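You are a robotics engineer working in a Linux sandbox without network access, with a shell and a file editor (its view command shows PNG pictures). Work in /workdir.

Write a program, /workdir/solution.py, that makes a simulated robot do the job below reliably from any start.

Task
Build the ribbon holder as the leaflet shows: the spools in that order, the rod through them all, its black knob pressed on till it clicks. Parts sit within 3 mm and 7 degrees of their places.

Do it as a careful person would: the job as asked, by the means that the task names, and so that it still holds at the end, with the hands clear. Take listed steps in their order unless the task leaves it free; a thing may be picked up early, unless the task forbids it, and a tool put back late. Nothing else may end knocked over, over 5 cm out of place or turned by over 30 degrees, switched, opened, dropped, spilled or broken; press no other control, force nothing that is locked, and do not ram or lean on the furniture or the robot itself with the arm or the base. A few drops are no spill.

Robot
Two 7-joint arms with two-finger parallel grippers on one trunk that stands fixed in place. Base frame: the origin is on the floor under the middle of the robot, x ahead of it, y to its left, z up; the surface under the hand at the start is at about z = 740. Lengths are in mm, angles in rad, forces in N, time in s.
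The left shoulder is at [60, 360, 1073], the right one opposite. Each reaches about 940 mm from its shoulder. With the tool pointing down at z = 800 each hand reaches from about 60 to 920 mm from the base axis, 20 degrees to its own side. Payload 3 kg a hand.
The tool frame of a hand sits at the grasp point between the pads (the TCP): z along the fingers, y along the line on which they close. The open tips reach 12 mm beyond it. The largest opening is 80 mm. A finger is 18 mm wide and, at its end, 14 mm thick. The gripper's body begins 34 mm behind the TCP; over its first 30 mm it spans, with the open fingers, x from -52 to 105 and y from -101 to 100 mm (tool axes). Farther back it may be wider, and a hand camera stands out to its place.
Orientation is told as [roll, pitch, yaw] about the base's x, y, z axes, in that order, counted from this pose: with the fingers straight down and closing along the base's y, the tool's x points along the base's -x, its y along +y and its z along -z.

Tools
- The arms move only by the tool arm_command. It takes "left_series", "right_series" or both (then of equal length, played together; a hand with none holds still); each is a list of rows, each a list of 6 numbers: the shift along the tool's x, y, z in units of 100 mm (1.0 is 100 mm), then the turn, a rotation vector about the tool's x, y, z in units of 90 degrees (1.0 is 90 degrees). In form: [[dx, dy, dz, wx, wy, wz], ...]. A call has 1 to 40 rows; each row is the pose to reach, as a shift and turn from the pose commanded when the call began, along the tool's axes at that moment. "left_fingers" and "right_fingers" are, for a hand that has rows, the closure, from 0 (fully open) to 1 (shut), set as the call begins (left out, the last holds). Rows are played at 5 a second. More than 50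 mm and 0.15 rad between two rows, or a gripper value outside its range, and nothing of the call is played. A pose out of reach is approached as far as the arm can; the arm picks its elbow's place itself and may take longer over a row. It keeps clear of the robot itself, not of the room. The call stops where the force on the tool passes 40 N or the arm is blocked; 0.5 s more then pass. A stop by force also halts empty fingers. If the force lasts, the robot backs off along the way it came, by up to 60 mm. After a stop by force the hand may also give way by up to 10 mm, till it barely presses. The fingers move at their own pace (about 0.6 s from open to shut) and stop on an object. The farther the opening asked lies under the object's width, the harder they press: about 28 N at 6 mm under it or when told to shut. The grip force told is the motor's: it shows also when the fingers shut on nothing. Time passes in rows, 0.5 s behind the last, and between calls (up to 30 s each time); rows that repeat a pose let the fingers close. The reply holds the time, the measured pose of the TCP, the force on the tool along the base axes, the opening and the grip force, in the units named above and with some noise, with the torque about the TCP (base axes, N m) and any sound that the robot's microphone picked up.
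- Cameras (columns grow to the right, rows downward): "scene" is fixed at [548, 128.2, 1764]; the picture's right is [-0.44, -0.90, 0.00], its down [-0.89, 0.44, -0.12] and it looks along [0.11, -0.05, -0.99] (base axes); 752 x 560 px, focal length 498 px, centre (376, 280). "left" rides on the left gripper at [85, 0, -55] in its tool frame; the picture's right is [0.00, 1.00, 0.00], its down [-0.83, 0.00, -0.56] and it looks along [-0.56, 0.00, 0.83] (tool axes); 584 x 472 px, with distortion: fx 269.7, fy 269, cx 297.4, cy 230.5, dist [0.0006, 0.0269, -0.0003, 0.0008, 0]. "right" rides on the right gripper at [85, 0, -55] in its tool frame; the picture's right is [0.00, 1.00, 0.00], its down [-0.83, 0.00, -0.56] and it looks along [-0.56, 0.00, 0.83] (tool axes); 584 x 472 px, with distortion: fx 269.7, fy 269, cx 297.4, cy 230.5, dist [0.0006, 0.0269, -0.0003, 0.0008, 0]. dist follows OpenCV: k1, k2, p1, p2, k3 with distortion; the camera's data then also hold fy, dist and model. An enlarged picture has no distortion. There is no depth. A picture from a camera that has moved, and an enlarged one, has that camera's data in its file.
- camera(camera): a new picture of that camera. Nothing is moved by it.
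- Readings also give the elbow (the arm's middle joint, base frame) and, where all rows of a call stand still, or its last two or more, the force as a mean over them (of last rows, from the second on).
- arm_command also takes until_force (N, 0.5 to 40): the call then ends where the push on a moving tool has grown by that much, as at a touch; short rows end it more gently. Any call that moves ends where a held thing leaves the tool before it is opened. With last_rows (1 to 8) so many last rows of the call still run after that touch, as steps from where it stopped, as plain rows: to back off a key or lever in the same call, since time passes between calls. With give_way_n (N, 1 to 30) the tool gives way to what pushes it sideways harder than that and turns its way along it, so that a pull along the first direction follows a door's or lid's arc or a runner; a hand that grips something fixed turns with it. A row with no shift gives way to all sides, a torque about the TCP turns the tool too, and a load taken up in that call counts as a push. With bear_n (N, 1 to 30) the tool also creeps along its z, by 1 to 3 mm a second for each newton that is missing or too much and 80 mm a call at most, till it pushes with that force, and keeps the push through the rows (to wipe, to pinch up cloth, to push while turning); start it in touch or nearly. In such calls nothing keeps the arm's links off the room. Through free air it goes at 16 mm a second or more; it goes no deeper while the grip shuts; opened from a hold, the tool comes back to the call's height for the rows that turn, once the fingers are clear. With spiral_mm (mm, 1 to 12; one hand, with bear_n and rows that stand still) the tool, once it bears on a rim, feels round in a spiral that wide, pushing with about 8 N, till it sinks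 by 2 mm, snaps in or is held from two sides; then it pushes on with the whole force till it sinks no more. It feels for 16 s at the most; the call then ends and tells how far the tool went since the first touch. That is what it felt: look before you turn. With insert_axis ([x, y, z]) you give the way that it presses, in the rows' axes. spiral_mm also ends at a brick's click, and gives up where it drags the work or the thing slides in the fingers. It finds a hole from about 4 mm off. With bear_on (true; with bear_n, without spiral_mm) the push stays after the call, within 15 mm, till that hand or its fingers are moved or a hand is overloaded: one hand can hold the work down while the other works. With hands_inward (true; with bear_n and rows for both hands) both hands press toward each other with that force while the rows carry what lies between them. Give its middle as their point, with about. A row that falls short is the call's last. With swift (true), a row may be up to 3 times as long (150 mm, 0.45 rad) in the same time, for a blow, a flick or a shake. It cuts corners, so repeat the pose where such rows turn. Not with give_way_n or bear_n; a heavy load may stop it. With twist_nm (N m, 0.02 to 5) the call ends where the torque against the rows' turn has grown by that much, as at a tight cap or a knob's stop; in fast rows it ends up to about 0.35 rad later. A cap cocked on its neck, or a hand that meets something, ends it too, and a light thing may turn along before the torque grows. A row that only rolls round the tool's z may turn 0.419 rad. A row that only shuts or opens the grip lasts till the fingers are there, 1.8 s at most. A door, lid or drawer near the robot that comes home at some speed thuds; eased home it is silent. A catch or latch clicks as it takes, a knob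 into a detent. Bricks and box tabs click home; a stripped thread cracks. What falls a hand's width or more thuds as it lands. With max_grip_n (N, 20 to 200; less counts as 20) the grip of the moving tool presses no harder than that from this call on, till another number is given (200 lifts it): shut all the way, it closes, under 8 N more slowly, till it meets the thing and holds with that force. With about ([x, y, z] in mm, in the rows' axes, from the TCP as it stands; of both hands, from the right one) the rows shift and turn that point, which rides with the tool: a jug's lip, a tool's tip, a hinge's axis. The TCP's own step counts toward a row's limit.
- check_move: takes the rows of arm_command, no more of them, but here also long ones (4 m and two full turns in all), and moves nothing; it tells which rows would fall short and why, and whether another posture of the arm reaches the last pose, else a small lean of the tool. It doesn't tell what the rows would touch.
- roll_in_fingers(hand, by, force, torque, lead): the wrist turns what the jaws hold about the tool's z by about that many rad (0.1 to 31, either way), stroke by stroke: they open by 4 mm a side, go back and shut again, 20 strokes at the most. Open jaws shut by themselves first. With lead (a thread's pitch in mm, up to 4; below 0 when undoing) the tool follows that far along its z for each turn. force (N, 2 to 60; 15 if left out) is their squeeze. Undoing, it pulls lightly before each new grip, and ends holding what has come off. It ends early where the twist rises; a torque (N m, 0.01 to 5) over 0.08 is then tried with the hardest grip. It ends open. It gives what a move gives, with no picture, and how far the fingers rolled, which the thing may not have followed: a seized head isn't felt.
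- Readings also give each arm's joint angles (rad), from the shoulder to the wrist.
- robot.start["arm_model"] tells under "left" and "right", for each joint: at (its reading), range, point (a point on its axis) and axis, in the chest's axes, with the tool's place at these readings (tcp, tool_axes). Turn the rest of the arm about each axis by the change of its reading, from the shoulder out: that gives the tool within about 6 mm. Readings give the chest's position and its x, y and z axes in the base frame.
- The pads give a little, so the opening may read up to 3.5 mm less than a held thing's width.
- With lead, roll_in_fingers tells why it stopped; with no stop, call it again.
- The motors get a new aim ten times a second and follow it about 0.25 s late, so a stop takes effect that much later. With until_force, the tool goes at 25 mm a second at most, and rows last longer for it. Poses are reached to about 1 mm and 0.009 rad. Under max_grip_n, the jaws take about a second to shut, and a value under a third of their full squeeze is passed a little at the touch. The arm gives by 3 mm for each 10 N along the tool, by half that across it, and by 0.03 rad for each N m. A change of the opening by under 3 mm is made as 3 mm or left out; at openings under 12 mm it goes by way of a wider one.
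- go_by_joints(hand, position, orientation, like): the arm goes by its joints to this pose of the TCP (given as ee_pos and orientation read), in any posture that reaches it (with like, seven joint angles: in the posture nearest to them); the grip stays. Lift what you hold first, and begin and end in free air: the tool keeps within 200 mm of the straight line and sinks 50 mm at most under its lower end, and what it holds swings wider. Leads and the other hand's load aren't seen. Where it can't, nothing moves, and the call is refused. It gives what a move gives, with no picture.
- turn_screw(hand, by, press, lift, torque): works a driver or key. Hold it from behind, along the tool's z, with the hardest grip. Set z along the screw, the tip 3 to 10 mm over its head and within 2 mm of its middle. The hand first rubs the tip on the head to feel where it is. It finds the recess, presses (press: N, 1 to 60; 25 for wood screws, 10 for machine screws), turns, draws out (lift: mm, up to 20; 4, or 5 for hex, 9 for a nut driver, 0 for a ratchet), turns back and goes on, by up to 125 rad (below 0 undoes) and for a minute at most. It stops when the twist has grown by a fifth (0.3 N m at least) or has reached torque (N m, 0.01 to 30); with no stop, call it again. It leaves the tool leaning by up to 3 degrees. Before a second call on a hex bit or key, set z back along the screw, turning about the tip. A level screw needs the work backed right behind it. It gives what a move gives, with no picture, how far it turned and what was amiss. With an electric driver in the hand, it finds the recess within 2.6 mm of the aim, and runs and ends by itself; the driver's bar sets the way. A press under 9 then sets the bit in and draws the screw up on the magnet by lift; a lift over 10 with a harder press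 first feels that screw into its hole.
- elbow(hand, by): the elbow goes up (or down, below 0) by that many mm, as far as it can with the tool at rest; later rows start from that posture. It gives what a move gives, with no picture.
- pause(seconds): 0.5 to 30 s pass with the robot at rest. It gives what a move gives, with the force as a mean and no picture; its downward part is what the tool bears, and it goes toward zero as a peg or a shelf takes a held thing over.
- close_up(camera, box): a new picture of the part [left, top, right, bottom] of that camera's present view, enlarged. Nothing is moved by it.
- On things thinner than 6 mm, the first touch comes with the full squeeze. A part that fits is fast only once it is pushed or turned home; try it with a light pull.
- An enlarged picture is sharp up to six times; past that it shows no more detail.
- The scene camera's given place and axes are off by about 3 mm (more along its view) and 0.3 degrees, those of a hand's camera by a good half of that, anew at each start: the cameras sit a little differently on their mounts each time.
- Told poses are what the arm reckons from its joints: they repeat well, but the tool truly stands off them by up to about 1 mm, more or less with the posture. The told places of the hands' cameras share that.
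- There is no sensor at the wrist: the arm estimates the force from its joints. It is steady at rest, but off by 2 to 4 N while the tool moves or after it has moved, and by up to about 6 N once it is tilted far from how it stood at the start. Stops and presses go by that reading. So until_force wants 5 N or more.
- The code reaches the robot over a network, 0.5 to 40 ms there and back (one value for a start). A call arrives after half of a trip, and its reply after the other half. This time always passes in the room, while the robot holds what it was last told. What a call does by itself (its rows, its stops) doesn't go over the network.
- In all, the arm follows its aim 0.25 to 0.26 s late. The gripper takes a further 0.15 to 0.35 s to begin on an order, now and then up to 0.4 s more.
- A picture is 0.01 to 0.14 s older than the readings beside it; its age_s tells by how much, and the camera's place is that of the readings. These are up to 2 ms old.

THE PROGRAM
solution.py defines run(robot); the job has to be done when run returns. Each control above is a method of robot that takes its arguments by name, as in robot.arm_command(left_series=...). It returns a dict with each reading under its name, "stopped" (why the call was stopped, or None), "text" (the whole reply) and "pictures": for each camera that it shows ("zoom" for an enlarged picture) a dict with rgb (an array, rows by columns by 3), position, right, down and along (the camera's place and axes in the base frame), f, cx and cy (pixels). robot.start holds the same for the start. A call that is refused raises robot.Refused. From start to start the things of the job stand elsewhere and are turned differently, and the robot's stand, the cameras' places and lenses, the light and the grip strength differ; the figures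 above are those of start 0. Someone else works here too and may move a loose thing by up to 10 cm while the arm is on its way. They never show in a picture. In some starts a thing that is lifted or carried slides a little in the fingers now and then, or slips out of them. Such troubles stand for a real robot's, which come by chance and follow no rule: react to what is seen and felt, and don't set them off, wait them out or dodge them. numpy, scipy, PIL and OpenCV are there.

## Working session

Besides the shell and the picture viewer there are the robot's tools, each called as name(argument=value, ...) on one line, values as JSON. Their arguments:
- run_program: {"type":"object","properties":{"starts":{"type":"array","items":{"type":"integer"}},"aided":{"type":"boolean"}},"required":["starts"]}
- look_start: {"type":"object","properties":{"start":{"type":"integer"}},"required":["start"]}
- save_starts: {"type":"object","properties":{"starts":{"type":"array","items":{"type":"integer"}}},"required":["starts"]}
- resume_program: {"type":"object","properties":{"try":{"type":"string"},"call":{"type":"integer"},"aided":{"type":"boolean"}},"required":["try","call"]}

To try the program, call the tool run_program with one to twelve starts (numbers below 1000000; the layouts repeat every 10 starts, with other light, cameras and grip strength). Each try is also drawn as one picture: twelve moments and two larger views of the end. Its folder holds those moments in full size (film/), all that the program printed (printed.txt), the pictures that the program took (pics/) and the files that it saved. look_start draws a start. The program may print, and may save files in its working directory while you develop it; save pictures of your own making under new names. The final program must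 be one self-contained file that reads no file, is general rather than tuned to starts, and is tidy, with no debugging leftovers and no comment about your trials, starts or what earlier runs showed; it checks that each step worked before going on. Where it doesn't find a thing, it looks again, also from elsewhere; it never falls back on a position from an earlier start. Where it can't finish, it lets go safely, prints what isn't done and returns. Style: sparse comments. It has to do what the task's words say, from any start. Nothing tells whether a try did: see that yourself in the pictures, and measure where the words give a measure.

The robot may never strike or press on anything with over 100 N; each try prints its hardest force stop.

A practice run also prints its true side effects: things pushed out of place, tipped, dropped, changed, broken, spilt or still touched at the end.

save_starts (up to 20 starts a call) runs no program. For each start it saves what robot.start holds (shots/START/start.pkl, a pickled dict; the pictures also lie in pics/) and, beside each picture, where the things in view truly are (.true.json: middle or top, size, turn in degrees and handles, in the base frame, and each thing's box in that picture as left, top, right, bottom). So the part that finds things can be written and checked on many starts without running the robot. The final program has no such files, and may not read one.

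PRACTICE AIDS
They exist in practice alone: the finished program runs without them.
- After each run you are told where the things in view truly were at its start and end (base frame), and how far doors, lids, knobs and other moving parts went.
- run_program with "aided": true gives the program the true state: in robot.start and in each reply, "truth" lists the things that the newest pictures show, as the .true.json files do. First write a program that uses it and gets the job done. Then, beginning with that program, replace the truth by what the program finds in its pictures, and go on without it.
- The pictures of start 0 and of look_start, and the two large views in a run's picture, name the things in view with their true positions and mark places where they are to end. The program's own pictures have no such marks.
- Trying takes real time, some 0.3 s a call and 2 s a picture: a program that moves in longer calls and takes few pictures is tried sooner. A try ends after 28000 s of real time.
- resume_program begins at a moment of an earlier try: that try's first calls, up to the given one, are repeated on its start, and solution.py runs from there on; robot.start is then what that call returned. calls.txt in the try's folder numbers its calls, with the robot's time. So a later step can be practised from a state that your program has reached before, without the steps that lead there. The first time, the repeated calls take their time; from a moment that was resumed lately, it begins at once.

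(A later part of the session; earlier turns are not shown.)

```bash
cd /workdir; cat dev/src/35_bench.py dev/src/40_plan.py
```

```text
# ---------------------------------------------------------------- what lies where

CRADLES = Shape().solid((-8, -8, 19), (1, 8, 30)).solid((-8, -8, 163), (1, 8, 174))
UNSEEN = 40.0


class Part:
    def __init__(self, name, kind, place=None):
        self.name, self.kind, self.shape = name, kind, SHAPES[kind]
        self.place = place
        self.T, self.built = None, False
        self.misses = []

    def corners(self, T=None):
        return apply(self.T if T is None else T, self.shape.corners())

    def middle(self, T=None):
        return self.corners(T).mean(0)


class Bench:
    """The parts, the boards and all else on the table."""

    def __init__(self, rig):
        self.rig = rig
        self.base = Part("base", "base")
        self.panels = [Part(f"{which} panel", "panel") for which in ("first", "second")]
        self.spools = [Part(f"{colour} spool", colour) for colour in SPOOL_COLOURS]
        self.rod = Part("rod", "rod", shift(98.5, 0, AXIS) @ LYING)
        self.knob = Part("knob", "knob", shift(-100.5, 0, AXIS) @ LYING)
        self.rail = Part("top rail", "rail", shift(0, 0, 83))
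        self.boards = [Part(kind, kind) for kind in ("parts board", "reel board")]
        self.parts = [self.base, *self.panels, *self.spools, self.rod, self.knob, self.rail]
        self.top = self.seen = self.clutter = self.ground = self.cradles = None

    def held(self):
        return [arm.load.part for arm in self.rig.arms if arm.load]

    def loose(self):
        return [p for p in self.parts[1:] if not p.built and p not in self.held()]

    def mounted(self):
        return [p for p in self.parts[1:] if p.built]

    def things(self, *without):
        return [(p.shape, p.T) for p in self.parts if p.T is not None and p not in [*self.held(), *without]]

    def heights(self, *without):
        """The height map; what no picture has shown counts as covered."""
        return raised(np.maximum(self.ground, TABLE + UNSEEN * (self.top & ~self.seen)), self.things(*without))

    def set_base(self, T):
        self.base.T = T
        for part in self.mounted():
            part.T = T @ part.place

    def map_table(self, view):
        self.top, self.seen, self.clutter = read_table(view)
        self.ground = self.clutter

    def map_boards(self):
        self.ground = raised(self.clutter, [(board.shape, board.T) for board in self.boards if board.T is not None])
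        if self.cradles is not None:
            self.ground = raised(self.ground, [(CRADLES, self.boards[0].T @ self.cradles)])

    def map_cradles(self):
        board = self.boards[0]
        if board.T is not None and self.rod.T is not None:
            flat = aligned(self.rod.T, Z, self.rod.T[:3, 2] * (X + Y))
            self.cradles = inv(board.T) @ aligned(flat, X, Z)
            self.map_boards()

    def rest(self, part, T, eye=None):
        """T at the height and slant that the things under the part give it.

        With the `eye` that saw it at T, the level nearest to that is chosen.
        """
        heights = raised(self.ground, self.things(part))
        corners, middle = part.corners(T), part.middle(T)
        low, level = corners[:, 2].min(), np.median(heights[cells((corners + middle) / 2)])
        if part.kind in ("panel", "rail"):
            return rested(part.shape, T, ndimage.grey_erosion(heights, 2))
        if part is self.base or part in self.boards:
            level = TABLE
        elif part is self.rod:
            if abs(level - TABLE - 8) > 3:
                return rested(part.shape, T, ndimage.grey_erosion(heights, 2))
            level = TABLE + 13
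        elif eye is not None:
            levels = heights[cells(corners)]
            level = levels[np.abs(levels - low).argmin()]
            return shift(*(middle - eye) * (level - low) / min(middle[2] - eye[2], -50)) @ T
        elif part in self.spools and abs(T[2, 2]) < 0.5 and abs(level - TABLE - 15) < 3:
            level -= 9
        return shift(z=level - low) @ T

    def measure(self, part, view, prior, reach=8.0):
        """Fits a part that lies loose; gives its pose and how well the picture bears that out."""
        others = [] if part in self.boards else self.things(part)
        if part is self.base:
            others = self.things(part, *self.mounted()) + [(p.shape, prior @ p.place) for p in self.mounted()]
        near = view.eye[2] < 1400

        def fitted(T, depth, slant, span):
            T, share = fit(alone(part.shape), T, [view], np.array([8, 8, depth, slant, slant, 12]), others, span)
            return T, share * min(1.0, filled(view, part.shape, T, others) / 0.6)

        T = self.rest(part, prior)
        slant = 3.0 if near and np.abs(T[2, :3]).max() < 0.9995 else 0.2
        if near and part is self.knob:
            T = self.rest(part, fitted(T, 10, slant, reach)[0], view.eye)
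        else:
            T = self.rest(part, fitted(T, 1, slant, reach)[0])
        T, share = fitted(T, 1, slant, 4)
        best = T if near else self.rest(part, T), share
        if share < 0.8 and part not in self.boards:
            for start in (T, prior):
                T, share = fitted(start, 12 if near else 2, 15, reach)
                best = max(best, (T, share - 0.1), key=lambda b: b[1])
        return best

    def best_of(self, part, view, poses):
        return max((self.measure(part, view, T, 5.5) for T in poses), key=lambda b: b[1])

    def refine(self, view, part):
        """Measures the boards and the loose parts near one that is to be taken."""
        for other in self.boards + self.loose():
            if other is not part and other.T is not None:
                if norm(apply(other.T, footprint(other)) - part.middle()).min() < 70:
                    T, share = self.measure(other, view, other.T, 5.5)
                    if share > 0.75 and gap(T, other.T)[0] < 9 and gap(T, other.T)[1] < 4:
                        other.T = T
                        self.map_boards()

    def find(self, part, view, arm=None, least=0.5):
        """Searches a whole picture for a part, and looks closely at what may be it."""
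        allowed = self.top & seen_cells(view) & ~morph(self.clutter > TABLE, cv2.MORPH_DILATE, 4)
        for other in self.boards + self.parts:
            alike = other.shape.colours[0] == part.shape.colours[0] or (part is self.rod and other is self.rail)
            if alike and other is not part and other.T is not None:
                allowed &= silhouette(other.shape, other.T, view.eye) == 0
        heights = self.clutter if part in self.boards + [self.base] else raised(self.ground, self.things(part))
        inside = morph(self.top, cv2.MORPH_ERODE, 20)
        rough = [T for _, T in guesses(view, part.kind, heights, allowed) if inside[cells(part.middle(T))]]
        best, near = (least, None), 0.6 * np.ptp(part.shape.corners(), axis=0).max()
        for _ in range(3):
            if not rough or best[0] > 0.75:
                break
            here = [norm(part.middle(T) - part.middle(rough[0])) < near for T in rough]
            close = self.close_up(arm, np.vstack([part.corners(T) for T, h in zip(rough, here) if h]))
            for k, T in enumerate(T for T, h in zip(rough, here) if h):
                T, share = self.measure(part, close, T)
                if part is self.base:
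                    T = ruler_in_front(close, T)
                best = max(best, (share - 0.02 * k, T), key=lambda b: b[0])
            rough = [T for T, h in zip(rough, here) if not h]
        if best[1] is not None:
            part.T = best[1]
            self.seen |= morph(raised(0 * self.ground, [(part.shape, part.T)]) > 0, cv2.MORPH_DILATE, 40)
        return best[1] is not None

    def close_up(self, arm, points):
        return self.rig.view(arm, np.vstack([points - 10, points + 10]))


def footprint(part):
    """Points on the box round a part, in its own frame."""
    corners = part.shape.corners()
    return lattice(corners.min(0), corners.max(0), 16)


def doubles(part):
    """Poses that a rod or a knob is easily taken for."""
    if part.kind == "rod":
        return [part.T @ shift(z=d) for d in range(-30, 31, 10)] + [part.T @ shift(z=193) @ turn(X, 180)]
    return [part.T] + [shift(*part.T[:3, 3]) @ turn(Z, yaw) @ rest for rest, yaws in RESTS[part.kind] for yaw in yaws]


def filled(view, shape, T, others):
    """The share of a part's own colour just inside its outline."""
    P, N, outer = shape.contour(apply(inv(T), view.eye))
    P = apply(T, (P - 2.5 * N)[outer])
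    P = P[view.sees(P, others)]
    if len(P) < 8:
        return 0.0
    F = view.colour(view.sample(P[None], view.smooth(1.0)))[0]
    return float(np.mean(np.min([misfit(F, name) for name in shape.colours], 0) < 6))


def ruler_in_front(view, T):
    strip = np.linspace((-90, -39, 11), (90, -39, 11), 40)[None]
    return max((T, T @ turn(Z, 180)), key=lambda U: view.sample(apply(U, strip), view.chance("yellow")).mean())


# ---------------------------------------------------------------- planning

def lattice(lo, hi, step):
    """Points on the faces of a box."""
    P = np.stack(np.meshgrid(*(np.linspace(a, b, int(np.ceil((b - a) / step)) + 1) for a, b in zip(lo, hi))), -1)
    return P[np.any((P == lo) | (P == hi), -1)]


def finger_points(closed, opening):
    P = np.vstack([lattice((-9, closed / 2, -6), (9, opening / 2 + 14.5, 12), 7),
                   lattice((-10, opening / 2 + 14, -15), (10, opening / 2 + 21, -8), 10),
                   lattice((-11, opening / 2 + 14, -34), (11, opening / 2 + 26, -19), 11)])
    return np.vstack([P, P * (1, -1, 1)])


def body_points():
    palm = lattice((-20, -102, -104), (20, 102, -34), 12)
    palm = palm[palm[:, 2] > -104]
    palm[:, 0] *= 1 + (-34 - palm[:, 2]) / 120 * (np.abs(palm[:, 1]) < 60)
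    camera = apply(MOUNT, lattice((-14, -14, -25), (14, 14, 1), 14))
    around = np.stack([np.cos(np.arange(20) * np.pi / 10), np.sin(np.arange(20) * np.pi / 10), np.zeros(20)], -1)
    wrist = [around * r + z * Z for r, z in ((46, -110), (48, -135), (50, -160), (62, -207), (62, -260))]
    return np.vstack([palm, lattice((-52, -16, -81), (-28, 16, -45), 12), lattice((30, -13, -66), (76, 13, -62), 13),
                      camera, *wrist])


BODY = body_points()


class Space:
    """Tells how far a hand stays above a height map."""

    def __init__(self, heights):
        self.tight = cv2.dilate(heights, np.ones((3, 3), np.uint8))
        self.wide = cv2.dilate(heights, disc(10))

    def above(self, poses, points):
        P = apply(poses, points)
        at = cells(P)
        return (P[..., 2] - self.tight[at]).min(-1), (P[..., 2] - self.wide[at]).min(-1)

    def judge(self, poses, closed, opening):
        """How far each tool pose has to rise to be clear, and the cost of its closeness to things."""
        fingers, fingers_wide = self.above(poses, finger_points(closed, opening))
        body, body_wide = self.above(poses, BODY)
        rise = np.maximum(np.maximum(1.8 - fingers, 4 - body), 0)
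        return rise, np.clip((14 - body_wide - rise) / 10, 0, 2) ** 2 + np.clip(-(fingers_wide + rise) / 5, 0, 0.7)


class Hold:
    """A pair of faces (or a drum's axis) to grip: the frame's y is the closing line, its origin the pads' aim."""

    def __init__(self, frame, width, face, cost=0.0, spare=14.0):
        self.frame, self.width, self.cost, self.opening = frame, width, cost, width + spare
        self.face = np.vstack([lattice(lo, hi, 2) for lo, hi in face])
        self.full = 7.5 if np.ptp(self.face[:, :2]) == 0 else 32.0

    def bearing(self, grasps):
        """How much of the pads bears on the part, from 0 to 1."""
        P = apply(inv(grasps), self.face)
        inside = np.minimum(9 - np.abs(P[..., 0]), 9 - np.abs(P[..., 2] - 3))
        return np.minimum(np.clip(inside / 3, 0, 1).sum(-1) / self.full, 1)


HOLDS = {
    "base": [Hold(shift(x, 0, 11.5) @ turn(Z, 90), 35, [((x, -18, -3), (x, 18, 11))], abs(x) / 15, 8)
             for x in (0, -PITCH, PITCH)],
    "panel": [Hold(shift(x), 48, [((-46, 0, -6), (32, 0, 6))], abs(x - 14) / 25) for x in (22, 14, 2, -14, -32)]
    + [Hold(shift(x), 48, [((-46, 0, -6), (32, 0, 6))], 1.5, 6) for x in (22, 2, -32)]
    + [Hold(shift(x, y) @ turn(X, 90), 12, [((-46, -24, 0), (32, 24, 0))], 1) for x in (20, 0) for y in (-12, 12)],
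    "rail": [Hold(shift(x), 34, [((-100, 0, -6), (100, 0, 6))], abs(x) / 12) for x in (0, -20, 20, -40, 40)],
    "rod": [Hold(shift(z=z), 22, [((0, 0, -5), (0, 0, 9))]) for z in (1, -2)],
    "knob": [Hold(shift(z=z), 22, [((0, 0, -10), (0, 0, 7))]) for z in (2, 4, 6)],
    **{colour: [Hold(shift(), 50, [((0, 0, -11), (0, 0, 11))])] for colour in SPOOL_COLOURS}}
SWEEP = np.array([turn(Y, a) @ turn(Z, side) @ shift(z=-back)
                  for a in range(0, 360, 4) for side in (0, 180) for back in (3, 5.5)])
FLIPS = {"base": [], "rod": [], "knob": [], "panel": [X], "rail": [Z]}
STEEPEST = np.cos(np.radians(66))
RELEASE = 8.0


def spins(kind, T, rolls=(0,)):
    """The poses of a round part that look like T and have their y level, or rolled by these angles."""
    if SHAPES[kind].boxes:
        return [T]
    if abs(T[2, 2]) > 0.9:
        return [T @ turn(Z, a) for a in range(0, 180, 15)]
    level = np.degrees(np.arctan2(T[2, 1], T[2, 0]))
    return [T @ turn(Z, level + roll) for roll in rolls]


def likenesses(kind, T):
    flipped = [T] + [T @ turn(axis, 180) for axis in FLIPS.get(kind, [X])]
    halves = [shift()] if SHAPES[kind].boxes else [shift(), turn(Z, 180)]
    return np.array([V @ half for U in flipped for V in spins(kind, U) for half in halves])


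def tilt_of(T):
    return np.degrees(np.arctan2(T[..., 2, 0], -T[..., 2, 2]))


class Task:
    """Where a part is to go: the arms that may take it, its goals, the shifts it passes, and a cost by tool tilt."""

    def __init__(self, arms, goals, ways=((0, 0, 0),), tilts=(-90, 90), strictness=0.1):
        self.arms, self.goals, self.ways = arms, goals, [shift(*way) for way in ways]
        self.tilts, self.strictness = tilts, strictness

    def taste(self, poses):
        tilt = tilt_of(poses)
        return self.strictness * np.abs(tilt - np.clip(tilt, *self.tilts))


class Grip:
    """A way to hold a part: `grasp` is the tool's pose in the part's frame."""

    def __init__(self, arm, part, hold, grasp, source, goal=None, cost=0.0):
        self.arm, self.part, self.hold, self.grasp = arm, part, hold, grasp
        self.source, self.goal, self.cost = source, goal, cost


def grasps(part, T, space):
    """For each hold: the part's poses, the grasps on them that are clear of all else, and their costs."""
    for hold in HOLDS[part.kind]:
        poses = np.array(spins(part.kind, T, (0, -15, 15, -30, 30)))
        sources, tools = np.repeat(poses, len(SWEEP), 0), (poses[:, None] @ hold.frame @ SWEEP).reshape(-1, 4, 4)
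        keep = (-tools[:, 2, 2] > STEEPEST) & (np.abs(tools[:, 2, 1]) < 0.55)
        if not keep.any():
            continue
        sources, tools = sources[keep], tools[keep]
        rise, cost = space.judge(tools, hold.width, hold.opening)
        tools[:, 2, 3] += rise
        found = inv(sources) @ tools
        bearing = hold.bearing(found)
        keep = (bearing > 0.3) & (rise < 15)
        cost += hold.cost + 6 * (1 - bearing) ** 2 + 2 * (1 + tools[:, 2, 2]) + 4 * np.abs(tools[:, 2, 1])
        if keep.any():
            yield hold, sources[keep], found[keep], cost[keep]


def transfers(arms, part, T, task, here, there):
    """Grips that take a part from T to one of the task's goals, the best first."""
    goals = np.concatenate([likenesses(part.kind, goal) for goal in task.goals])
    out, best = [], 40.0
    for hold, sources, found, floor in grasps(part, T, here):
        ends = goals[:, None] @ found
        floor = floor + 2 * (1 + ends[..., 2, 2]) + task.taste(ends)
        g, f = np.nonzero((-ends[..., 2, 2] > STEEPEST) & (floor < best))
        order = np.argsort(floor[g, f])
        for chunk in np.split(order, np.arange(150, len(order), 150)):
            if not len(chunk) or floor[g[chunk[0]], f[chunk[0]]] > best + 1:
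                break
            cost = floor[g[chunk], f[chunk]]
            stations = np.array([way @ ends[g[chunk], f[chunk]] for way in task.ways])
            for poses in stations:
                rise, close = there.judge(poses, hold.width, hold.width + RELEASE)
                cost = cost + np.where(rise > 1.2, np.inf, close / len(stations) + rise ** 2)
            clear = np.isfinite(cost)
            for arm in arms if clear.any() else []:
                picks = sources[f[chunk[clear]]] @ found[f[chunk[clear]]]
                (first, q), *later = (arm.postures(poses) for poses in [picks, *stations[:, clear]])
                total = cost[clear] + first + np.mean([c for c, _ in later], 0) + gap_angles(arm.T, picks) / 150
                total += np.abs(q[:, 6] - later[0][1][:, 6]) ** 2 / 12
                out += [Grip(arm, part, hold, found[f[k]], sources[f[k]], goals[g[k]], c)
                        for k, c in zip(chunk[clear], total) if c < 40]
                best = min(best, total.min())
    return sorted(out, key=lambda grip: grip.cost)


def gap_angles(T, poses):
    return np.degrees(norm(rotvec(poses @ inv(T))))


def routes(arm, start, end, space, points):
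    """Ways over the things from one pose to another: turning either way round, as it goes or at one of the ends."""
    short = wrap(heading(end[:3, 1]) - heading(start[:3, 1]))
    out = []
    for yaw in (short, short - 360 * np.sign(short))[:1 + (abs(short) > 30)]:
        rest = pose(end[:3, 3], turn(Z, -yaw) @ end)
        distance, tilted = gap(start, rest)
        turns = int(max(abs(yaw), tilted) / 30) + 1
        together = np.linspace(0, 1, turns + 1)
        orders = [np.c_[together, together], np.c_[np.r_[0, together * 0 + 1], np.r_[0, together]],
                  np.c_[np.r_[together * 0, 1], np.r_[together, 1]]]
        for k, order in enumerate(orders[:1 + 2 * (turns > 1)]):
            path = np.array([pose(between(start, end, s)[:3, 3], turn(Z, yaw * t) @ between(start, rest, t))
                             for s, t in order])
            fine = np.array([between(a, b, t) for a, b in zip(path, path[1:])
                             for t in np.linspace(0, 1, int(gap(a, b)[0] / 15) + 5)])
            path[:, 2, 3] = np.max(fine[:, 2, 3] + np.maximum(16 - space.above(fine, points)[1], 0))
            costs, joints = arm.postures(path)
            wrist = arm.joints[6] if gap(arm.T, start)[0] < 1 else joints[0, 6]
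            wound = abs(joints[-1, 6] - wrist + np.radians(yaw)) > np.pi
            cost = np.minimum(costs[1:], 30).max() + abs(yaw) / 60 + 2 * (k > 0) + 12 * wound
            if path[0, 2, 3] < TABLE + 330:
                out.append((cost, list(path) + [end]))
    return [path for _, path in sorted(out, key=lambda route: route[0])[:4]]
```

```bash
cd /workdir; cat dev/src/45_site.py dev/src/50_handle.py
```

```text
# ---------------------------------------------------------------- room on the table

def elbow_room(bench, heights):
    """For each cell: how far the flat, open surface reaches round it."""
    flat = cv2.dilate(heights, disc(2)) == cv2.erode(heights, disc(2))
    usable = (bench.ground == heights) & (heights < TABLE + 9) & bench.seen & morph(bench.top, cv2.MORPH_ERODE, 20)
    return CELL * ndimage.distance_transform_edt(flat & usable)


def inland(bench):
    """For each cell: how far it is from the table's edge."""
    return CELL * ndimage.distance_transform_edt(np.pad(bench.top, 1))[1:-1, 1:-1]


def sites(bench):
    """Places for the base at which the right hand can work at the rod's end and the left at the knob's."""
    left, right = bench.rig.arms
    poses = np.array([bench.base.T] + [shift(x, y, TABLE + 11) @ turn(Z, yaw) for x in range(600, 780, 10)
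                                       for y in range(-300, 310, 10) for yaw in range(-120, -50, 10)])
    outline = footprint(bench.base)
    room = np.where(bench.ground == TABLE, elbow_room(bench, bench.ground), 0)[cells(apply(poses, outline))].min(-1)
    cost = np.maximum(20 - room, 0) / 10 + np.abs(wrap(heading(poses[:, :3, 0]) + 90)) / 30
    cost += np.maximum(150 - inland(bench)[cells(poses[:, :3, 3])], 0) / 30
    cost[0] -= 1
    poses, cost = poses[room > 7], cost[room > 7]
    for part in bench.parts[1:]:
        if part.T is not None:
            near = clearance(poses, bench.base, part)
            cost += np.where(near < 10, 4 if part in bench.panels + [bench.knob] else 12, np.clip(2 - near / 25, 0, 2))
    space = Space(raised(bench.ground, [(bench.rail.shape, bench.rail.T)]))
    for arm, T, width in ((left, shift(-108, 0, AXIS + 1) @ tool(180, 60), 22),
                          (left, shift(-130, 0, AXIS + 1) @ tool(180, 60), 22),
                          (left, shift(58, 0, AXIS + 2) @ tool(180, 12), 50),
                          (right, shift(115, 0, AXIS + 3) @ tool(180, -24), 22),
                          (right, shift(220, 0, AXIS + 3) @ tool(180, -24), 22),
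                          (right, shift(325, 0, AXIS + 3) @ tool(180, -24), 22)):
        rise, close = space.judge(poses @ T, width, width + RELEASE)
        cost += np.minimum(arm.postures(poses @ T)[0], 99) / 2 + close + 2 * rise
    order = np.argsort(cost)
    return poses[order], cost[order]


def clearance(poses, base, part):
    """How far a part lies from the base, with the base at each of these poses."""
    P = apply(inv(poses) @ part.T, footprint(part))
    return norm(np.maximum(np.abs(P[..., :2]) - base.shape.corners().max(0)[:2], 0)).min(-1)


def spots(bench, part, arms, site):
    """Free places to set a part down, handy for these arms and clear of the base's site."""
    heights = raised(bench.heights(part), [(bench.base.shape, site)])
    room = elbow_room(bench, heights)
    lane = np.abs(apply(inv(site), PLANE.reshape(-1, 3))[:, 1]).reshape(room.shape) < 70
    rest, headings = RESTS[part.kind][0]
    radius = np.sort(np.ptp(part.shape.corners(), axis=0))[1] / 2
    reach = np.min([norm(PLANE[..., :2] - arm.shoulder[:2]) for arm in arms], 0)
    cost = (np.maximum(radius + 60 - room, 0) / 15 + np.maximum(reach - 640, 0) / 40 + 1.5 * lane
            + norm(PLANE[..., :2] - part.T[:2, 3]) / 400 + np.maximum(170 - inland(bench), 0) / 30)
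    cost[(room < radius + 14) | (reach > 800)] = np.inf
    middle = (part.shape.corners().min(0) + part.shape.corners().max(0)) / 2
    for _ in range(7):
        at = np.unravel_index(cost.argmin(), cost.shape)
        if np.isinf(cost[at]):
            return
        for yaw in range(0, headings[-1] + 1, 30):
            T = shift(*PLANE[at]) @ turn(Z, yaw) @ rest @ shift(*-middle)
            T[2, 3] += heights[at] - apply(T, part.shape.corners())[:, 2].min()
            if room[cells(apply(T, footprint(part)))].min() > 8:
                yield cost[at], T
        cost[norm(PLANE[..., :2] - PLANE[at][:2]) < 55] = np.inf


def slides(bench, part):
    """Ways to draw a part to a better place under the shut fingertips: (arm, first pose, last pose), best first."""
    heights = bench.heights(part)
    space, under = Space(raised(heights, [(part.shape, part.T)])), underside(part.shape, part.T)
    middle = apply(part.T, part.shape.corners()).mean(0)
    step = cv2.dilate(heights, disc(6))
    room = CELL * ndimage.distance_transform_edt(heights < under[:, 2].max() + 3)
    size = np.sort(np.ptp(part.shape.corners(), axis=0))[1] / 2
    inside, out = ndimage.binary_erosion(bench.top, iterations=8), []
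    for arm in bench.rig.arms:
        away = unit((middle - arm.shoulder) * (X + Y))
        spots_on_top = [middle - away * size * k for k in (0, 0.3, 0.6)]
        starts = np.array([shift(*p[:2], TABLE) @ tool(heading(away) + 180 + yaw, tilt) @ shift(-9 * np.sign(tilt), 0, -12)
                           for p in spots_on_top for tilt in (20, 30, 40, 48) for yaw in (-25, 0, 25)])
        starts[:, 2, 3] += 1.8 - space.above(starts, finger_points(0, 0))[0]
        cost = arm.postures(starts)[0] + space.judge(starts, 0, 0)[0] * 5 + np.repeat([0, 1, 3], 12)
        start = starts[cost.argmin()]
        for length in (30, 60, 90, 130) if cost.min() < 60 else ():
            for way in (turn(Z, a)[:3, 0] * length for a in range(0, 360, 15)):
                sweep = under + np.linspace(0.2, 1, 9)[:, None, None] * way
                blocked = np.mean(step[cells(sweep)] > np.maximum(under[:, 2] + 3, step[cells(under)].max()))
                end = shift(*way) @ start
                if blocked == 0 and inside[cells(sweep)].all():
                    far = max(norm((middle + way - arm.shoulder)[:2]) - 760, 0) / 10
                    tight = max(40 - room[cells(under + way)].min(), 0) / 8
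                    out.append((cost.min() / 4 + far + tight + length / 100, arm, start, end))
    return [slide[1:] for slide in sorted(out, key=lambda slide: slide[0])]


# ---------------------------------------------------------------- handling

HOVER = 70.0
FAIR = 7.0


class Handler:
    """Finds, takes, carries and sets down parts."""

    def __init__(self, rig, bench):
        self.rig, self.bench = rig, bench
        self.site = None

    def outline(self, grip):
        """Points on a hand and on what it holds."""
        points = [BODY, finger_points(0, 80)]
        if grip:
            points.append(apply(inv(grip.grasp), footprint(grip.part)))
        return np.vstack(points)

    def route(self, arm, T, onward=()):
        """A way to T from which the arm can also go on by one of the onward ways."""
        for way in routes(arm, arm.T, T, Space(self.bench.heights()), self.outline(arm.load)):
            if onward and arm.reaches(way + onward[0]):
                return way
            if arm.reaches(way) and (not onward or any(arm.reaches(way + rest) for rest in onward[1:])):
                return way
        return None

    def go(self, arm, T, opening=None, onward=()):
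        way = self.route(arm, T, onward) or self.route(arm, T)
        if way is None:
            cost, joints = arm.postures(T[None])
            high = shift(z=max(0, TABLE + 240 - T[2, 3])) @ T
            arm.move(shift(z=max(0, TABLE + 240 - arm.T[2, 3])) @ arm.T)
            arm.swing(high, joints[0] if np.isfinite(cost[0]) else arm.joints)
            way = [T]
        arm.move(*way, opening=opening)

    def park(self, *arms):
        for arm in arms:
            if gap(arm.T, arm.home)[0] > 20:
                self.go(arm, arm.home)

    def peer(self, arm, point, distance=230.0):
        """Points a hand's camera at a place from above; gives the picture."""
        poses = np.array([shift(*point) @ tool(yaw, tilt) @ MOUNT @ shift(z=-distance) @ inv(MOUNT)
                          for yaw in range(-90, 91, 30) for tilt in (-10, 5, 20, 34)])
        rise, _ = Space(self.bench.heights()).judge(shift(z=-30) @ poses, 0, 80)
        cost = arm.postures(poses)[0] + 9 * rise + np.abs(tilt_of(poses) - 25) / 30 + gap_angles(arm.T, poses) / 90
        if not cost.min() < 60:
            raise Trouble(f"the {arm.side} hand cannot look there")
        self.park(self.rig.other(arm))
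        self.go(arm, poses[cost.argmin()])
        return self.rig.view(arm)

    def nearer(self, point):
        return min(self.rig.arms, key=lambda arm: norm(arm.shoulder - point))

    def search(self, part):
        """Looks for a part from above with the arms aside, then with the hands' cameras all over the table."""
        last = part.T
        self.park(*self.rig.arms)
        if self.bench.find(part, self.rig.view()):
            return
        places = [(x, y, TABLE) for x in (660, 860) for y in (0, -260, 260, -520, 480)]
        for point in ([] if last is None else [last[:3, 3]]) + places:
            arm = self.nearer(point)
            try:
                if self.bench.find(part, self.peer(arm, point, 280), arm):
                    return
            except Trouble:
                continue
        raise Trouble(f"the {part.name} is nowhere to be seen")

    def look(self, arm, part, view=None):
        """Measures a loose part with a hand's camera; false if it had to be sought from elsewhere."""
        view = view or self.rig.view(arm)
        T, share = self.bench.measure(part, view, part.T, 11)
        if share < 0.75 and self.bench.find(part, view, arm, max(share + 0.03, 0.55)):
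            return True
        if share > 0.55:
            part.T = T
        else:
            self.search(part)
        return share > 0.55

    def options(self, part, task, T=None):
        space = Space(self.bench.heights(part))
        return transfers(task.arms, part, part.T if T is None else T, task, space, space)

    def carries(self, grip, task):
        """The ways from above a part, down to it, and with it to its goal."""
        pick, space = grip.source @ grip.grasp, Space(self.bench.heights(grip.part))
        stations = [way @ grip.goal @ grip.grasp for way in task.ways]
        return [[pick] + way + stations for way in routes(
            grip.arm, shift(z=HOVER) @ pick, shift(z=40) @ stations[0], space, self.outline(grip))[:3]]

    def choose(self, grips, task):
        """The best grip for which the arm needs no change of posture."""
        tried = []
        for grip in grips:
            pick = grip.source @ grip.grasp
            ends = np.array([pick, grip.goal @ grip.grasp])
            if len(tried) > 5 or grip.cost > grips[0].cost + 6:
                break
            if not any(arm is grip.arm and max(gap(a, b)[1] for a, b in zip(ends, old)) < 20 for arm, old in tried):
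                tried.append((grip.arm, ends))
                self.park(self.rig.other(grip.arm))
                if self.route(grip.arm, shift(z=HOVER) @ pick, self.carries(grip, task)):
                    return grip
        return grips[0]

    def pick(self, part, task):
        """Takes a part for a task; gives the arm that holds it."""
        arm, seen = None, False
        for _ in range(5):
            grips = self.options(part, task)
            if not grips:
                raise Trouble(f"there is no way to take the {part.name}")
            handy = [g for g in grips if g.arm is arm and gap(arm.T, g.source @ g.grasp)[1] < 15]
            if seen and handy and handy[0].cost < grips[0].cost + 3:
                grip = handy[0]
                break
            grip = self.choose(grips, task)
            arm = grip.arm
            self.park(self.rig.other(arm))
            self.go(arm, shift(z=HOVER) @ grip.source @ grip.grasp, grip.hold.opening, self.carries(grip, task))
            seen = self.look(arm, part)
        else:
            raise Trouble(f"the {part.name} is never where it is expected")
        T = grip.source @ grip.grasp
        arm.move(shift(z=HOVER - 25) @ T, opening=grip.hold.opening)
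        arm.feel(T, 10)
        if gap(arm.T, T)[0] > 3:
            raise Trouble(f"the fingers met something above the {part.name}")
        grip.grasp = inv(grip.source) @ arm.T
        arm.grip(0)
        if not -4.5 < arm.opening - grip.hold.width < 2.5:
            arm.grip(grip.hold.opening)
            raise Trouble(f"the fingers did not close on the {part.name}")
        grip.grasp = shift(*-grip.hold.frame[:3, 1] * (inv(grip.hold.frame) @ grip.grasp)[1, 3]) @ grip.grasp
        arm.load = grip
        arm.move(shift(z=20) @ arm.T, pace=10)
        return arm

    def feel_grip(self, arm):
        grip = arm.load
        if arm.opening < grip.hold.width - 6:
            grip.part.T, arm.load = arm.T @ inv(grip.grasp), None
            raise Trouble(f"the {grip.part.name} slipped out of the fingers")

    def see_grip(self, arm, view):
        """Measures how the held part sits in the fingers."""
        self.feel_grip(arm)
        grip = arm.load
        depth = 0.3 if grip.part is self.bench.knob else 4
        spread, best = np.array([0.6, 4, depth, 5, 0.5, 0.5]), (None, 0.0)
        for nudge in (shift(), shift(z=8), shift(x=8), shift(x=-8), turn(Y, 15), turn(Y, -15)):
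            best = max(best, fit(alone(grip.part.shape), arm.T @ nudge @ inv(grip.grasp), [view], spread,
                                 self.bench.things(), 5.5, (arm.T @ MOUNT)[:3, :3]), key=lambda f: f[1])
            if best[1] > 0.7:
                break
        if best[1] < 0.4:
            raise Trouble(f"the {grip.part.name} cannot be made out in the fingers")
        grip.grasp = inv(best[0]) @ arm.T

    def let_go(self, arm):
        grip = arm.load
        grip.part.T = arm.T @ inv(grip.grasp)
        arm.grip(grip.hold.width + RELEASE)
        arm.load = None

    def set_down(self, arm):
        """Sets the held part down at its grip's goal, and looks where it came to lie."""
        grip = arm.load
        self.go(arm, shift(z=30) @ grip.goal @ grip.grasp)
        self.see_grip(arm, self.rig.view(arm))
        arm.move(shift(z=12) @ grip.goal @ grip.grasp)
        arm.feel(shift(z=-4) @ grip.goal @ grip.grasp, 7)
        self.feel_grip(arm)
        self.let_go(arm)
        arm.move(shift(z=HOVER) @ arm.T)
        self.look(arm, grip.part)

    def put_away(self, arm):
        """Sets the held part down at the nearest free place that suits the grip."""
        grip, space = arm.load, Space(self.bench.heights())
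        places = [grip.source] + [T for _, T in spots(self.bench, grip.part, [arm], self.site)]
        goals = np.concatenate([likenesses(grip.part.kind, T) for T in places])
        tools = goals @ grip.grasp
        cost = (arm.postures(tools)[0] + 3 * space.judge(tools, grip.hold.width, grip.hold.width + RELEASE)[0]
                + 40 * (-tools[:, 2, 2] < STEEPEST) + gap_angles(arm.T, tools) / 90
                + norm(tools[:, :3, 3] - arm.T[:3, 3]) / 200)
        grip.goal = goals[cost.argmin()]
        self.set_down(arm)

    def drag(self, part):
        """Draws a part that the fingers cannot get round to a better place."""
        for looked in (False, True):
            ways = slides(self.bench, part)
            if not ways:
                raise Trouble(f"the {part.name} can be neither taken nor drawn nearer")
            arm, start, end = ways[0]
            self.park(self.rig.other(arm))
            self.go(arm, shift(z=40 if looked else HOVER) @ start, 0 if looked else 60, [[start, end]])
            if not looked and not self.look(arm, part):
                return
        arm.feel(shift(z=-12) @ start, 6)
        way = end[:3, 3] - start[:3, 3]
        arm.command(arm.steps([shift(*way - 1.5 * Z) @ arm.T], 6))
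        arm.move(shift(z=HOVER) @ arm.T)
        arm.grip(60)
        part.T = shift(*way) @ part.T
        self.look(arm, part)

    def restage(self, part, task=None, limit=np.inf):
        """Moves a loose part to a free place, from which it can be taken for its task at under this cost."""
        choices = []
        for cost, T in spots(self.bench, part, task.arms if task else self.rig.arms, self.site):
            onward = [grip.cost for grip in self.options(part, task, T)[:1]] if task else [0]
            if onward and onward[0] < limit:
                choices.append((cost + onward[0], T))
        best = (np.inf, None)
        for cost, T in sorted(choices, key=lambda choice: choice[0])[:30]:
            if cost < best[0] - 1:
                step = Task(self.rig.arms, [T])
                best = min([best] + [(cost + g.cost, step) for g in self.options(part, step)[:1]], key=lambda b: b[0])
        if best[1]:
            self.set_down(self.pick(part, best[1]))
        return best[1] is not None

    def fetch(self, part, task):
        """Takes a part for a task, by way of other places where it lies badly for that."""
        for _ in range(4):
            cost = min([grip.cost for grip in self.options(part, task)[:1]] + [np.inf])
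            if cost < FAIR or not (self.restage(part, task, cost - 3) or np.isinf(cost) and self.loosen(part)):
                break
        return self.pick(part, task)

    def loosen(self, part):
        self.drag(part)
        return True
```

```bash
cd /workdir; cat dev/src/60_job.py; cat dev/hooks.py dev/build.sh dev/resume.sh dev/setup.py
```

```text
# ---------------------------------------------------------------- the job

class Builder(Handler):
    """The leaflet's steps."""

    def prepare(self):
        rig, bench = self.rig, self.bench
        rig.scene_white = white_of(rig.lenses["scene"]["rgb"])
        for arm in rig.arms:
            arm.white = white_of(rig.lenses[arm.side]["rgb"])
            mount, share = true_mount(rig.lenses[arm.side], arm.white, arm.opening)
            arm.mount = mount if share > 0.5 else MOUNT
            arm.move(arm.home, pace=45)
        view = rig.view()
        rig.scene_white = view.white = white_of(view.rgb)
        bench.map_table(view)
        if not bench.find(bench.base, view):
            self.search(bench.base)
        from_above = bench.base.T
        arm = self.nearer(from_above[:3, 3])
        self.look(arm, bench.base, self.peer(arm, from_above[:3, 3]))
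        error = (bench.base.T - from_above)[:3, 3] * (X + Y)
        if norm(error) < 15:
            rig.scene_T = view.T = shift(*error) @ view.T
        self.park(arm)
        for part in bench.survey(view):
            self.search(part)

    def lay_base(self):
        bench = self.bench
        poses, _ = sites(bench)
        self.site = poses[0]
        if gap(self.site, bench.base.T)[0] < 1e-3:
            bench.base.built = True
            return
        for part in bench.parts[1:]:
            if clearance(poses[:1], bench.base, part)[0] < 10:
                task = self.task(part, self.site) if part in bench.panels + [bench.knob] else None
                if not (task and self.restage(part, task)) and not self.restage(part):
                    self.drag(part)
        self.set_down(self.fetch(bench.base, Task(self.rig.arms, [self.site])))
        if gap(self.site, bench.base.T)[0] > 8:
            raise Trouble("the base did not come to lie at its place")
        bench.base.built = True

    def task(self, part, base):
        bench, rig, along = self.bench, self.rig, base[:3, 0]
        if part in bench.panels:
            taken = [p.place[0, 3] for p in bench.panels if p.built]
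            return Task(rig.arms, [base @ shift(x, 0, 45) @ LYING for x in (-SLOT, SLOT) if x not in taken],
                        tilts=(-48, 42), strictness=0.2)
        goals = [base @ part.place]
        if part is bench.rod:
            return Task([rig.right], goals, [along * d for d in (205, 110, 17)], (-24, -20), 2)
        if part is bench.knob:
            return Task([rig.left], goals, [along * d for d in (-25, 0)])
        return Task(rig.arms, goals, tilts=(24, 32) if part is bench.rail else (0, 20))

    def see_base(self, view, held=(), panels=False):
        """Measures the holder by its base, or by base and panels together."""
        bench = self.bench
        firm = [p for p in bench.panels if p.built and panels]
        T = bench.base.T
        prior = shift(T[0, 3], T[1, 3], TABLE + 11) @ turn(Z, heading(T[:3, 0]))
        T, share = fit(alone(bench.base.shape) + [(p.shape, p.place) for p in firm], prior, [view],
                       np.array([5, 5, 1.5, 0.1, 0.1, 3]), bench.things(bench.base, *firm) + list(held), 5.5)
        if share < 0.45:
            raise Trouble("the base is not where it was")
        bench.set_base(T)

    def sight(self, arm, points=None):
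        """Measures the held part and the holder in one picture."""
        view, part = self.rig.view(arm, points), arm.load.part
        self.see_grip(arm, view)
        self.see_base(view, [(part.shape, arm.T @ inv(arm.load.grasp))], part not in self.bench.spools)

    def take(self, part):
        """Fetches a part for its place; gives the arm, and the tool's pose with the part that far from its place."""
        bench = self.bench
        arm = self.fetch(part, self.task(part, bench.base.T))
        place = inv(bench.base.T) @ arm.load.goal
        if part in bench.panels:
            part.place = shift(SLOT * np.sign(place[0, 3]), 0, 45) @ LYING
        return arm, lambda x=0.0, y=0.0, z=0.0: bench.base.T @ shift(x, y, z) @ place @ arm.load.grasp

    def lower(self, part, depth, clear):
        """Lowers a part by `depth` into its seat; from `clear` above that it passes over all else."""
        arm, aim = self.take(part)
        snug = part not in self.bench.spools
        self.go(arm, aim(z=clear), onward=[[aim()]])
        for _ in range(3):
            self.sight(arm)
            arm.move(aim(z=clear))
            arm.feel(aim(z=depth + 8), 10)
            if snug:
                self.sight(arm)
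            arm.settle(aim(z=depth + 3))
            arm.feel(aim(z=-7 if snug else -5), 20 if snug else 13, 2.5)
            self.feel_grip(arm)
            if arm.T[2, 3] - aim()[2, 3] > 1.5:
                arm.worm(-Z, 20 if snug else 10, 2)
            if snug:
                self.see_grip(arm, self.rig.view(arm))
            if arm.T[2, 3] - aim()[2, 3] < 2:
                break
            arm.move(shift(z=aim(z=clear)[2, 3] - arm.T[2, 3]) @ arm.T, pace=10)
        else:
            raise Trouble(f"the {part.name} does not go into its seat")
        self.let_go(arm)
        arm.move(shift(z=60) @ arm.T)
        self.confirm(part, self.rig.view(arm))

    def offset(self, part, view):
        """How far a part sits from its place (mm, degrees), and how well the picture bears that out."""
        prior = self.bench.base.T @ part.place
        T, share = fit(alone(part.shape), prior, [view], np.array([3, 3, 3, 4, 4, 4]), self.bench.things(part), 5.5)
        error, ray = (T - prior)[:3, 3], unit(prior[:3, 3] - view.eye)
        turned = gap(T, prior)[1] if part.shape.boxes else angle(T[:3, 2], prior[:3, 2])
        return norm(error - 0.6 * (error @ ray) * ray), turned, share

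    def confirm(self, part, view):
        self.see_base(view)
        distance, turned, share = self.offset(part, view)
        part.T = self.bench.base.T @ part.place
        part.built = distance < 2.8 and turned < 6 and share > 0.45 or part is self.bench.knob
        if not part.built:
            raise Trouble(f"the {part.name} does not sit in its place")

    def thread_rod(self):
        rod = self.bench.rod
        arm, aim = self.take(rod)
        self.go(arm, aim(215, 0, 25), onward=[[aim(205), aim(17)]])
        self.sight(arm)
        arm.move(aim(210))
        for _ in range(2):
            self.sight(arm, apply(self.bench.base.T, [(SLOT, -50, -10), (SLOT, 50, 90)]))
            arm.settle(aim(200))
        arm.feel(aim(17), 9)
        self.feel_grip(arm)
        if gap(arm.T, aim(17))[0] > 4:
            arm.move(aim(210), pace=15)
            raise Trouble("the rod does not go through")
        self.let_go(arm)
        rod.built, rod.T = True, self.bench.base.T @ rod.place
        arm.move(self.behind_rod(32))
        arm.grip(0)
        arm.feel(self.behind_rod(-4), 7, 3)

    def behind_rod(self, distance):
        """The right tool's pose with its shut fingertips that far behind the seated rod's head."""
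        return self.bench.base.T @ shift(107.5 + distance, 0, AXIS) @ tool(180, -24) @ shift(9, 0, -12)

    def press_knob(self):
        knob, right = self.bench.knob, self.rig.right
        arm, aim = self.take(knob)
        self.go(arm, aim(-22, 0, 30), onward=[[aim(-22), aim()]])
        self.go(right, self.behind_rod(25), 0)
        right.feel(self.behind_rod(-4), 6, 3)
        self.sight(arm)
        arm.move(aim(-4, 0, 26))
        arm.feel(aim(-4, 0, 3), 5, 1.5)
        ray = unit(arm.T[:3, 3] - (arm.T @ MOUNT)[:3, 3])
        lower = arm.T[2, 3] - aim(z=15)[2, 3]
        arm.load.grasp = inv(shift(*-lower * ray / ray[2]) @ arm.T @ inv(arm.load.grasp)) @ arm.T
        arm.move(aim(-4, 0, 20), aim(-20, 0, 20), aim(-20), pace=15)
        self.sight(arm)
        arm.settle(aim(-17))
        self.rig.sounds = ""
        arm.feel(aim(6), 10, 2)
        along = self.bench.base.T[:3, 0]
        if (aim() - arm.T)[:3, 3] @ along > 5:
            arm.worm(along, 12)
        for force in (22, 30):
            if not self.clicked():
                self.rig.squeeze(force)
        self.rig.squeeze(2)
        if self.clicked():
            self.let_go(arm)
            knob.built, knob.T = True, self.bench.base.T @ knob.place
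        else:
            arm.move(aim(-25), pace=10)
        arm.move(shift(z=50) @ arm.T)
        right.move(self.behind_rod(15), shift(z=60) @ self.behind_rod(15))
        if not knob.built:
            raise Trouble("the knob did not click")
        self.confirm(knob, self.rig.view(arm, apply(self.bench.base.T, 1.3 * self.bench.base.shape.corners())))

    def clicked(self):
        return "snap" in self.rig.sounds or "click" in self.rig.sounds

    def audit(self):
        """With the arms aside: finds the boards, the holder and what lies loose anew."""
        bench = self.bench
        self.park(*self.rig.arms)
        whole = self.rig.view()
        for board in bench.boards:
            if board.T is not None:
                T, share = bench.measure(board, whole, board.T)
                if share > 0.6:
                    board.T = T
                    continue
            bench.find(board, whole)
        bench.map_boards()
        try:
            self.see_base(self.rig.view(None, apply(bench.base.T, 1.25 * bench.base.shape.corners() + 30 * Z)))
        except Trouble:
            self.search(bench.base)
            bench.set_base(bench.base.T)
        for part in bench.parts[1:]:
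            if not part.built and (part.T is None or bench.measure(part, whole, part.T, 5.5)[1] < 0.6):
                attempt(self.search, part)

    def free(self, arm):
        """Sets down what a hand holds, and lifts the hand clear."""
        if arm.load:
            arm.grip(0)
            if attempt(self.feel_grip, arm):
                arm.move(shift(z=40) @ arm.T, pace=15)
                self.put_away(arm)
        if gap(arm.T, arm.home)[0] > 20 and arm.T[2, 3] < TABLE + 130:
            arm.move(shift(z=TABLE + 130 - arm.T[2, 3]) @ arm.T, pace=15)

    def recover(self):
        """Frees both hands and takes stock anew."""
        for arm in 3 * self.rig.arms:
            attempt(self.free, arm)
        for arm in 2 * self.rig.arms:
            attempt(self.park, arm)
        attempt(self.audit)

    def steps(self):
        bench = self.bench
        return ([(bench.base, self.lay_base)]
                + [(panel, lambda p=panel: self.lower(p, 12, 40)) for panel in bench.panels]
                + [(spool, lambda p=spool: self.lower(p, 9, 62)) for spool in bench.spools]
                + [(bench.rod, self.thread_rod), (bench.knob, self.press_knob),
                   (bench.rail, lambda: self.lower(bench.rail, 12, 35))])

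    def build(self):
        bench = self.bench
        self.prepare()
        for k, spool in enumerate(bench.spools):
            spool.place = shift((k - 2) * PITCH, 0, AXIS) @ LYING
        troubles = 0
        while troubles < 8:
            todo = [step for part, step in self.steps() if not part.built]
            if not todo:
                break
            if not attempt(todo[0]):
                troubles += 1
                self.recover()
        self.park(*self.rig.arms)


def run(robot):
    rig = Rig(robot)
    Builder(rig, Bench(rig)).build()


# ================= dev hooks
import pickle as _pk, time as _tm, traceback as _tb, io as _io
np.set_printoptions(precision=1, suppress=True, linewidth=200)
_L = open('log.txt', 'w', buffering=1); _S = {'n': 0, 'k': 0, 'depth': 0, 'b': None, 't0': _tm.time()}
def _log(*a): print('%3d' % _S['n'], ' ' * _S['depth'], *a, file=_L)
def _pp(T): return '%s y%.1f t%.1f' % (T[:3, 3], wrap(heading(T[:3, 1]) - 90), tilt_of(T))
def _d(a, b):
    return '%s %s' % (a[:3, 3] - b[:3, 3], np.degrees(rotvec(a @ inv(b))))
_call = Rig.call
def _c(self, name, **a):
    r = _call(self, name, **a); _S['n'] += 1
    if r.get('stopped'): 'as was asked' in r['stopped'] or _log('STOP', r['stopped'][:90])
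    for l in r['text'].split('\n'):
        if 'heard' in l: _log('SOUND', l)
    if name == 'go_by_joints': _log('SWING')
    return r
Rig.call = _c
def _r(self, path):
    try: reply = self.rig.robot.check_move(**{f"{self.side}_series": self.rows(path)}); _S['n'] += 1
    except self.rig.robot.Refused as e: _log('check refused', str(e)[:80]); return False
    ok = not any("fall short" in key for key in reply)
    if not ok: _log('noreach', self.side, len(path), reply['text'].split('(')[1][:40])
    return ok
Arm.reaches = _r
_fit = fit
def fit(pieces, prior, views, spread, others=(), *a, **k):
    T, share = _fit(pieces, prior, views, spread, others, *a, **k)
    _S['last'] = (pieces, T, share, views[-1], others, prior)
    return T, share
def _shot(tag):
    pieces, T, share, view, others, prior = _S['last']
    if _S.get('view') is not view:
        _S['view'] = view; _S['im'] = (255 * (view.rgb[..., ::-1] / 255) ** .7).astype(np.uint8).copy()
    im = _S['im']
    for j, (shape, m) in enumerate(pieces):
        P, N, o = shape.contour(apply(inv(T @ m), view.eye)); P = apply(T @ m, P)
        if len(P):
            k = view.sees(P, list(others) + [(s, T @ mm) for i, (s, mm) in enumerate(pieces) if i != j])
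            for uv, oo in zip(view.project(P[k]), o[k]):
                cv2.circle(im, (int(uv[0] * 16), int(uv[1] * 16)), 16, (255, 0, 255) if oo else (255, 255, 0), -1, cv2.LINE_AA, 4)
    cv2.imwrite('f%03d.jpg' % _S['n'], im)
    _log(tag, '%.2f' % share, T[:3, 3], 'moved', _d(T, prior))
def _wrap(cls, name, before=None, after=None):
    f = getattr(cls, name)
    def g(self, *a, **k):
        if before: before(self, *a, **k)
        _S['depth'] += bool(before)
        try: r = f(self, *a, **k)
        except Trouble as e:
            if not getattr(e, 'told', 0): _log('TROUBLE in', name, e); e.told = 1
            raise
        finally: _S['depth'] -= bool(before)
        if after: after(self, r, *a, **k)
        return r
    setattr(cls, name, g)
def _nm(a): return ' '.join(getattr(x, 'name', None) or getattr(x, 'side', '') for x in a)
def _state(self, tag):
    b = self.bench
    st = dict(parts=[(p.T, p.built, p.place) for p in b.boards + b.parts], top=b.top, clutter=b.clutter, ground=b.ground, site=self.site, cradles=b.cradles, seen=b.seen,
              arms=[(a.mount, a.white) for a in self.rig.arms], scene=(self.rig.scene_T, self.rig.scene_white),
              start={k: v for k, v in _S['start'].items() if k != 'truth'})
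    import gzip
    if not any(a.load for a in self.rig.arms):
        with gzip.open('st%03d.pkl' % _S['n'], 'wb', compresslevel=1) as f: _pk.dump(st, f)
for _n in ('lay_base', 'lower', 'thread_rod', 'press_knob', 'recover'):
    if hasattr(Builder, _n):
        _wrap(Builder, _n, lambda s, *a, _n=_n, **k: (_log('==', _n, _nm(a), 'wall %d' % (_tm.time() - _S['t0'])), _state(s, _n)))
for _n in ('restage', 'drag', 'search'):
    _wrap(Handler, _n, lambda s, *a, _n=_n, **k: _log(_n, _nm(a)))
_wrap(Handler, 'pick', None, lambda s, arm, p, t: _log('picked', p.name, arm.side, 'c%.1f' % arm.load.cost, _pp(arm.load.source @ arm.load.grasp), '->', _pp(arm.load.goal @ arm.load.grasp), 'w%.1f' % arm.opening))
_wrap(Handler, 'look', None, lambda s, r, arm, p, *a: _shot('look ' + p.kind))
_wrap(Handler, 'see_grip', None, lambda s, r, arm, v: _shot('grip'))
_wrap(Builder, 'see_base', None, lambda s, r, *a: _shot('base'))
_wrap(Builder, 'offset', None, lambda s, r, p, *a: _shot('check ' + p.kind))
_wrap(Bench, 'find', None, lambda s, r, p, *a: _log('find', p.name, r and p.T[:3, 3], r and p.T[:3, 2 if p.shape.drums else 0]))
_wrap(Arm, 'feel', None, lambda s, r, T, *a: _log('feel', s.side, 'hit' if r['stopped'] else 'free', 'short', s.T[:3, 3] - T[:3, 3], 'F', np.array(r[s.side + '_wrist_force'])))
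_wrap(Arm, 'worm', lambda s, *a: _S.update(w=s.T), lambda s, r, *a: _log('worm', _d(s.T, _S['w']), 'F', s.read('wrist_force')))
_wrap(Builder, 'prepare', None, lambda s, r: _log('mounts', [_d(a.mount, MOUNT) for a in s.rig.arms]))
RESUME = None
_run = run
def run(robot):
    _S['start'] = dict(robot.start)
    if RESUME:
        import gzip, base64
        st = _pk.loads(gzip.decompress(base64.b64decode(RESUME[0]))); _S['start'] = st['start']; _S['n'] = RESUME[1]
        init = Rig.__init__
        def ini(self, robot):
            class R: start = st['start']
            init(self, R); self.robot = robot; self.reply.update(robot.start)
        Rig.__init__ = ini
        def prep(self):
            b = self.bench
            for p, (T, built, place) in zip(b.boards + b.parts, st['parts']): p.T, p.built, p.place = T, built, place
            b.top, b.clutter, b.ground, self.site = st['top'], st['clutter'], st['ground'], st['site']
            b.cradles, b.seen = st.get('cradles'), st.get('seen', st['top'].copy())
            for a, (m, w) in zip(self.rig.arms, st['arms']): a.mount, a.white = m, w
            self.rig.scene_T, self.rig.scene_white = st['scene']
            b.base.built = b.base.built or RESUME[1] > 30 and self.site is not None and gap(self.site, b.base.T)[0] < 8
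        Builder.prepare = prep
    try: _run(robot)
    except Exception:
        _log(_tb.format_exc()[-500:]); print(_tb.format_exc()[-200:])
    _log('END wall %d' % (_tm.time() - _S['t0']))
#!/bin/bash
# build.sh [final | extra.py]
cd /workdir
if [ "$1" = final ]; then cat dev/src/*.py > solution.py; else cat dev/src/*.py dev/hooks.py $1 > solution.py; fi
python3 -m py_compile solution.py && wc -l solution.py
#!/bin/bash
# resume.sh RUN CALL [extra.py] : builds solution.py with the saved state of that call
cd /workdir
f=$(ls runs/$(printf %03d ${1%_*})_start$([[ $1 == *_* ]] && echo ${1#*_} || echo "*")/st$(printf %03d $2).pkl)
(cat dev/src/*.py dev/hooks.py; echo "RESUME = ('$(base64 -w0 $f)', $2)"; [ -n "$3" ] && cat $3) > solution.py
python3 -m py_compile solution.py && ls -la solution.py

def _setup(robot):
    import gzip, base64
    st = _pk.loads(gzip.decompress(base64.b64decode(RESUME[0])))
    class R: start = st['start']
    rig = Rig(R); rig.robot = robot; rig.reply.update(robot.start); b = Bench(rig); B = Builder(rig, b)
    for p, (T, built, place) in zip(b.boards + b.parts, st['parts']): p.T, p.built, p.place = T, built, place
    b.top, b.clutter, b.ground, B.site = st['top'], st['clutter'], st['ground'], st['site']
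    b.cradles, b.seen = st.get('cradles'), st.get('seen', st['top'].copy())
    for a, (m, w) in zip(rig.arms, st['arms']): a.mount, a.white = m, w
    rig.scene_T, rig.scene_white = st['scene']; _S['start'] = st['start']; _S['n'] = RESUME[1]
    return B, b, rig
```

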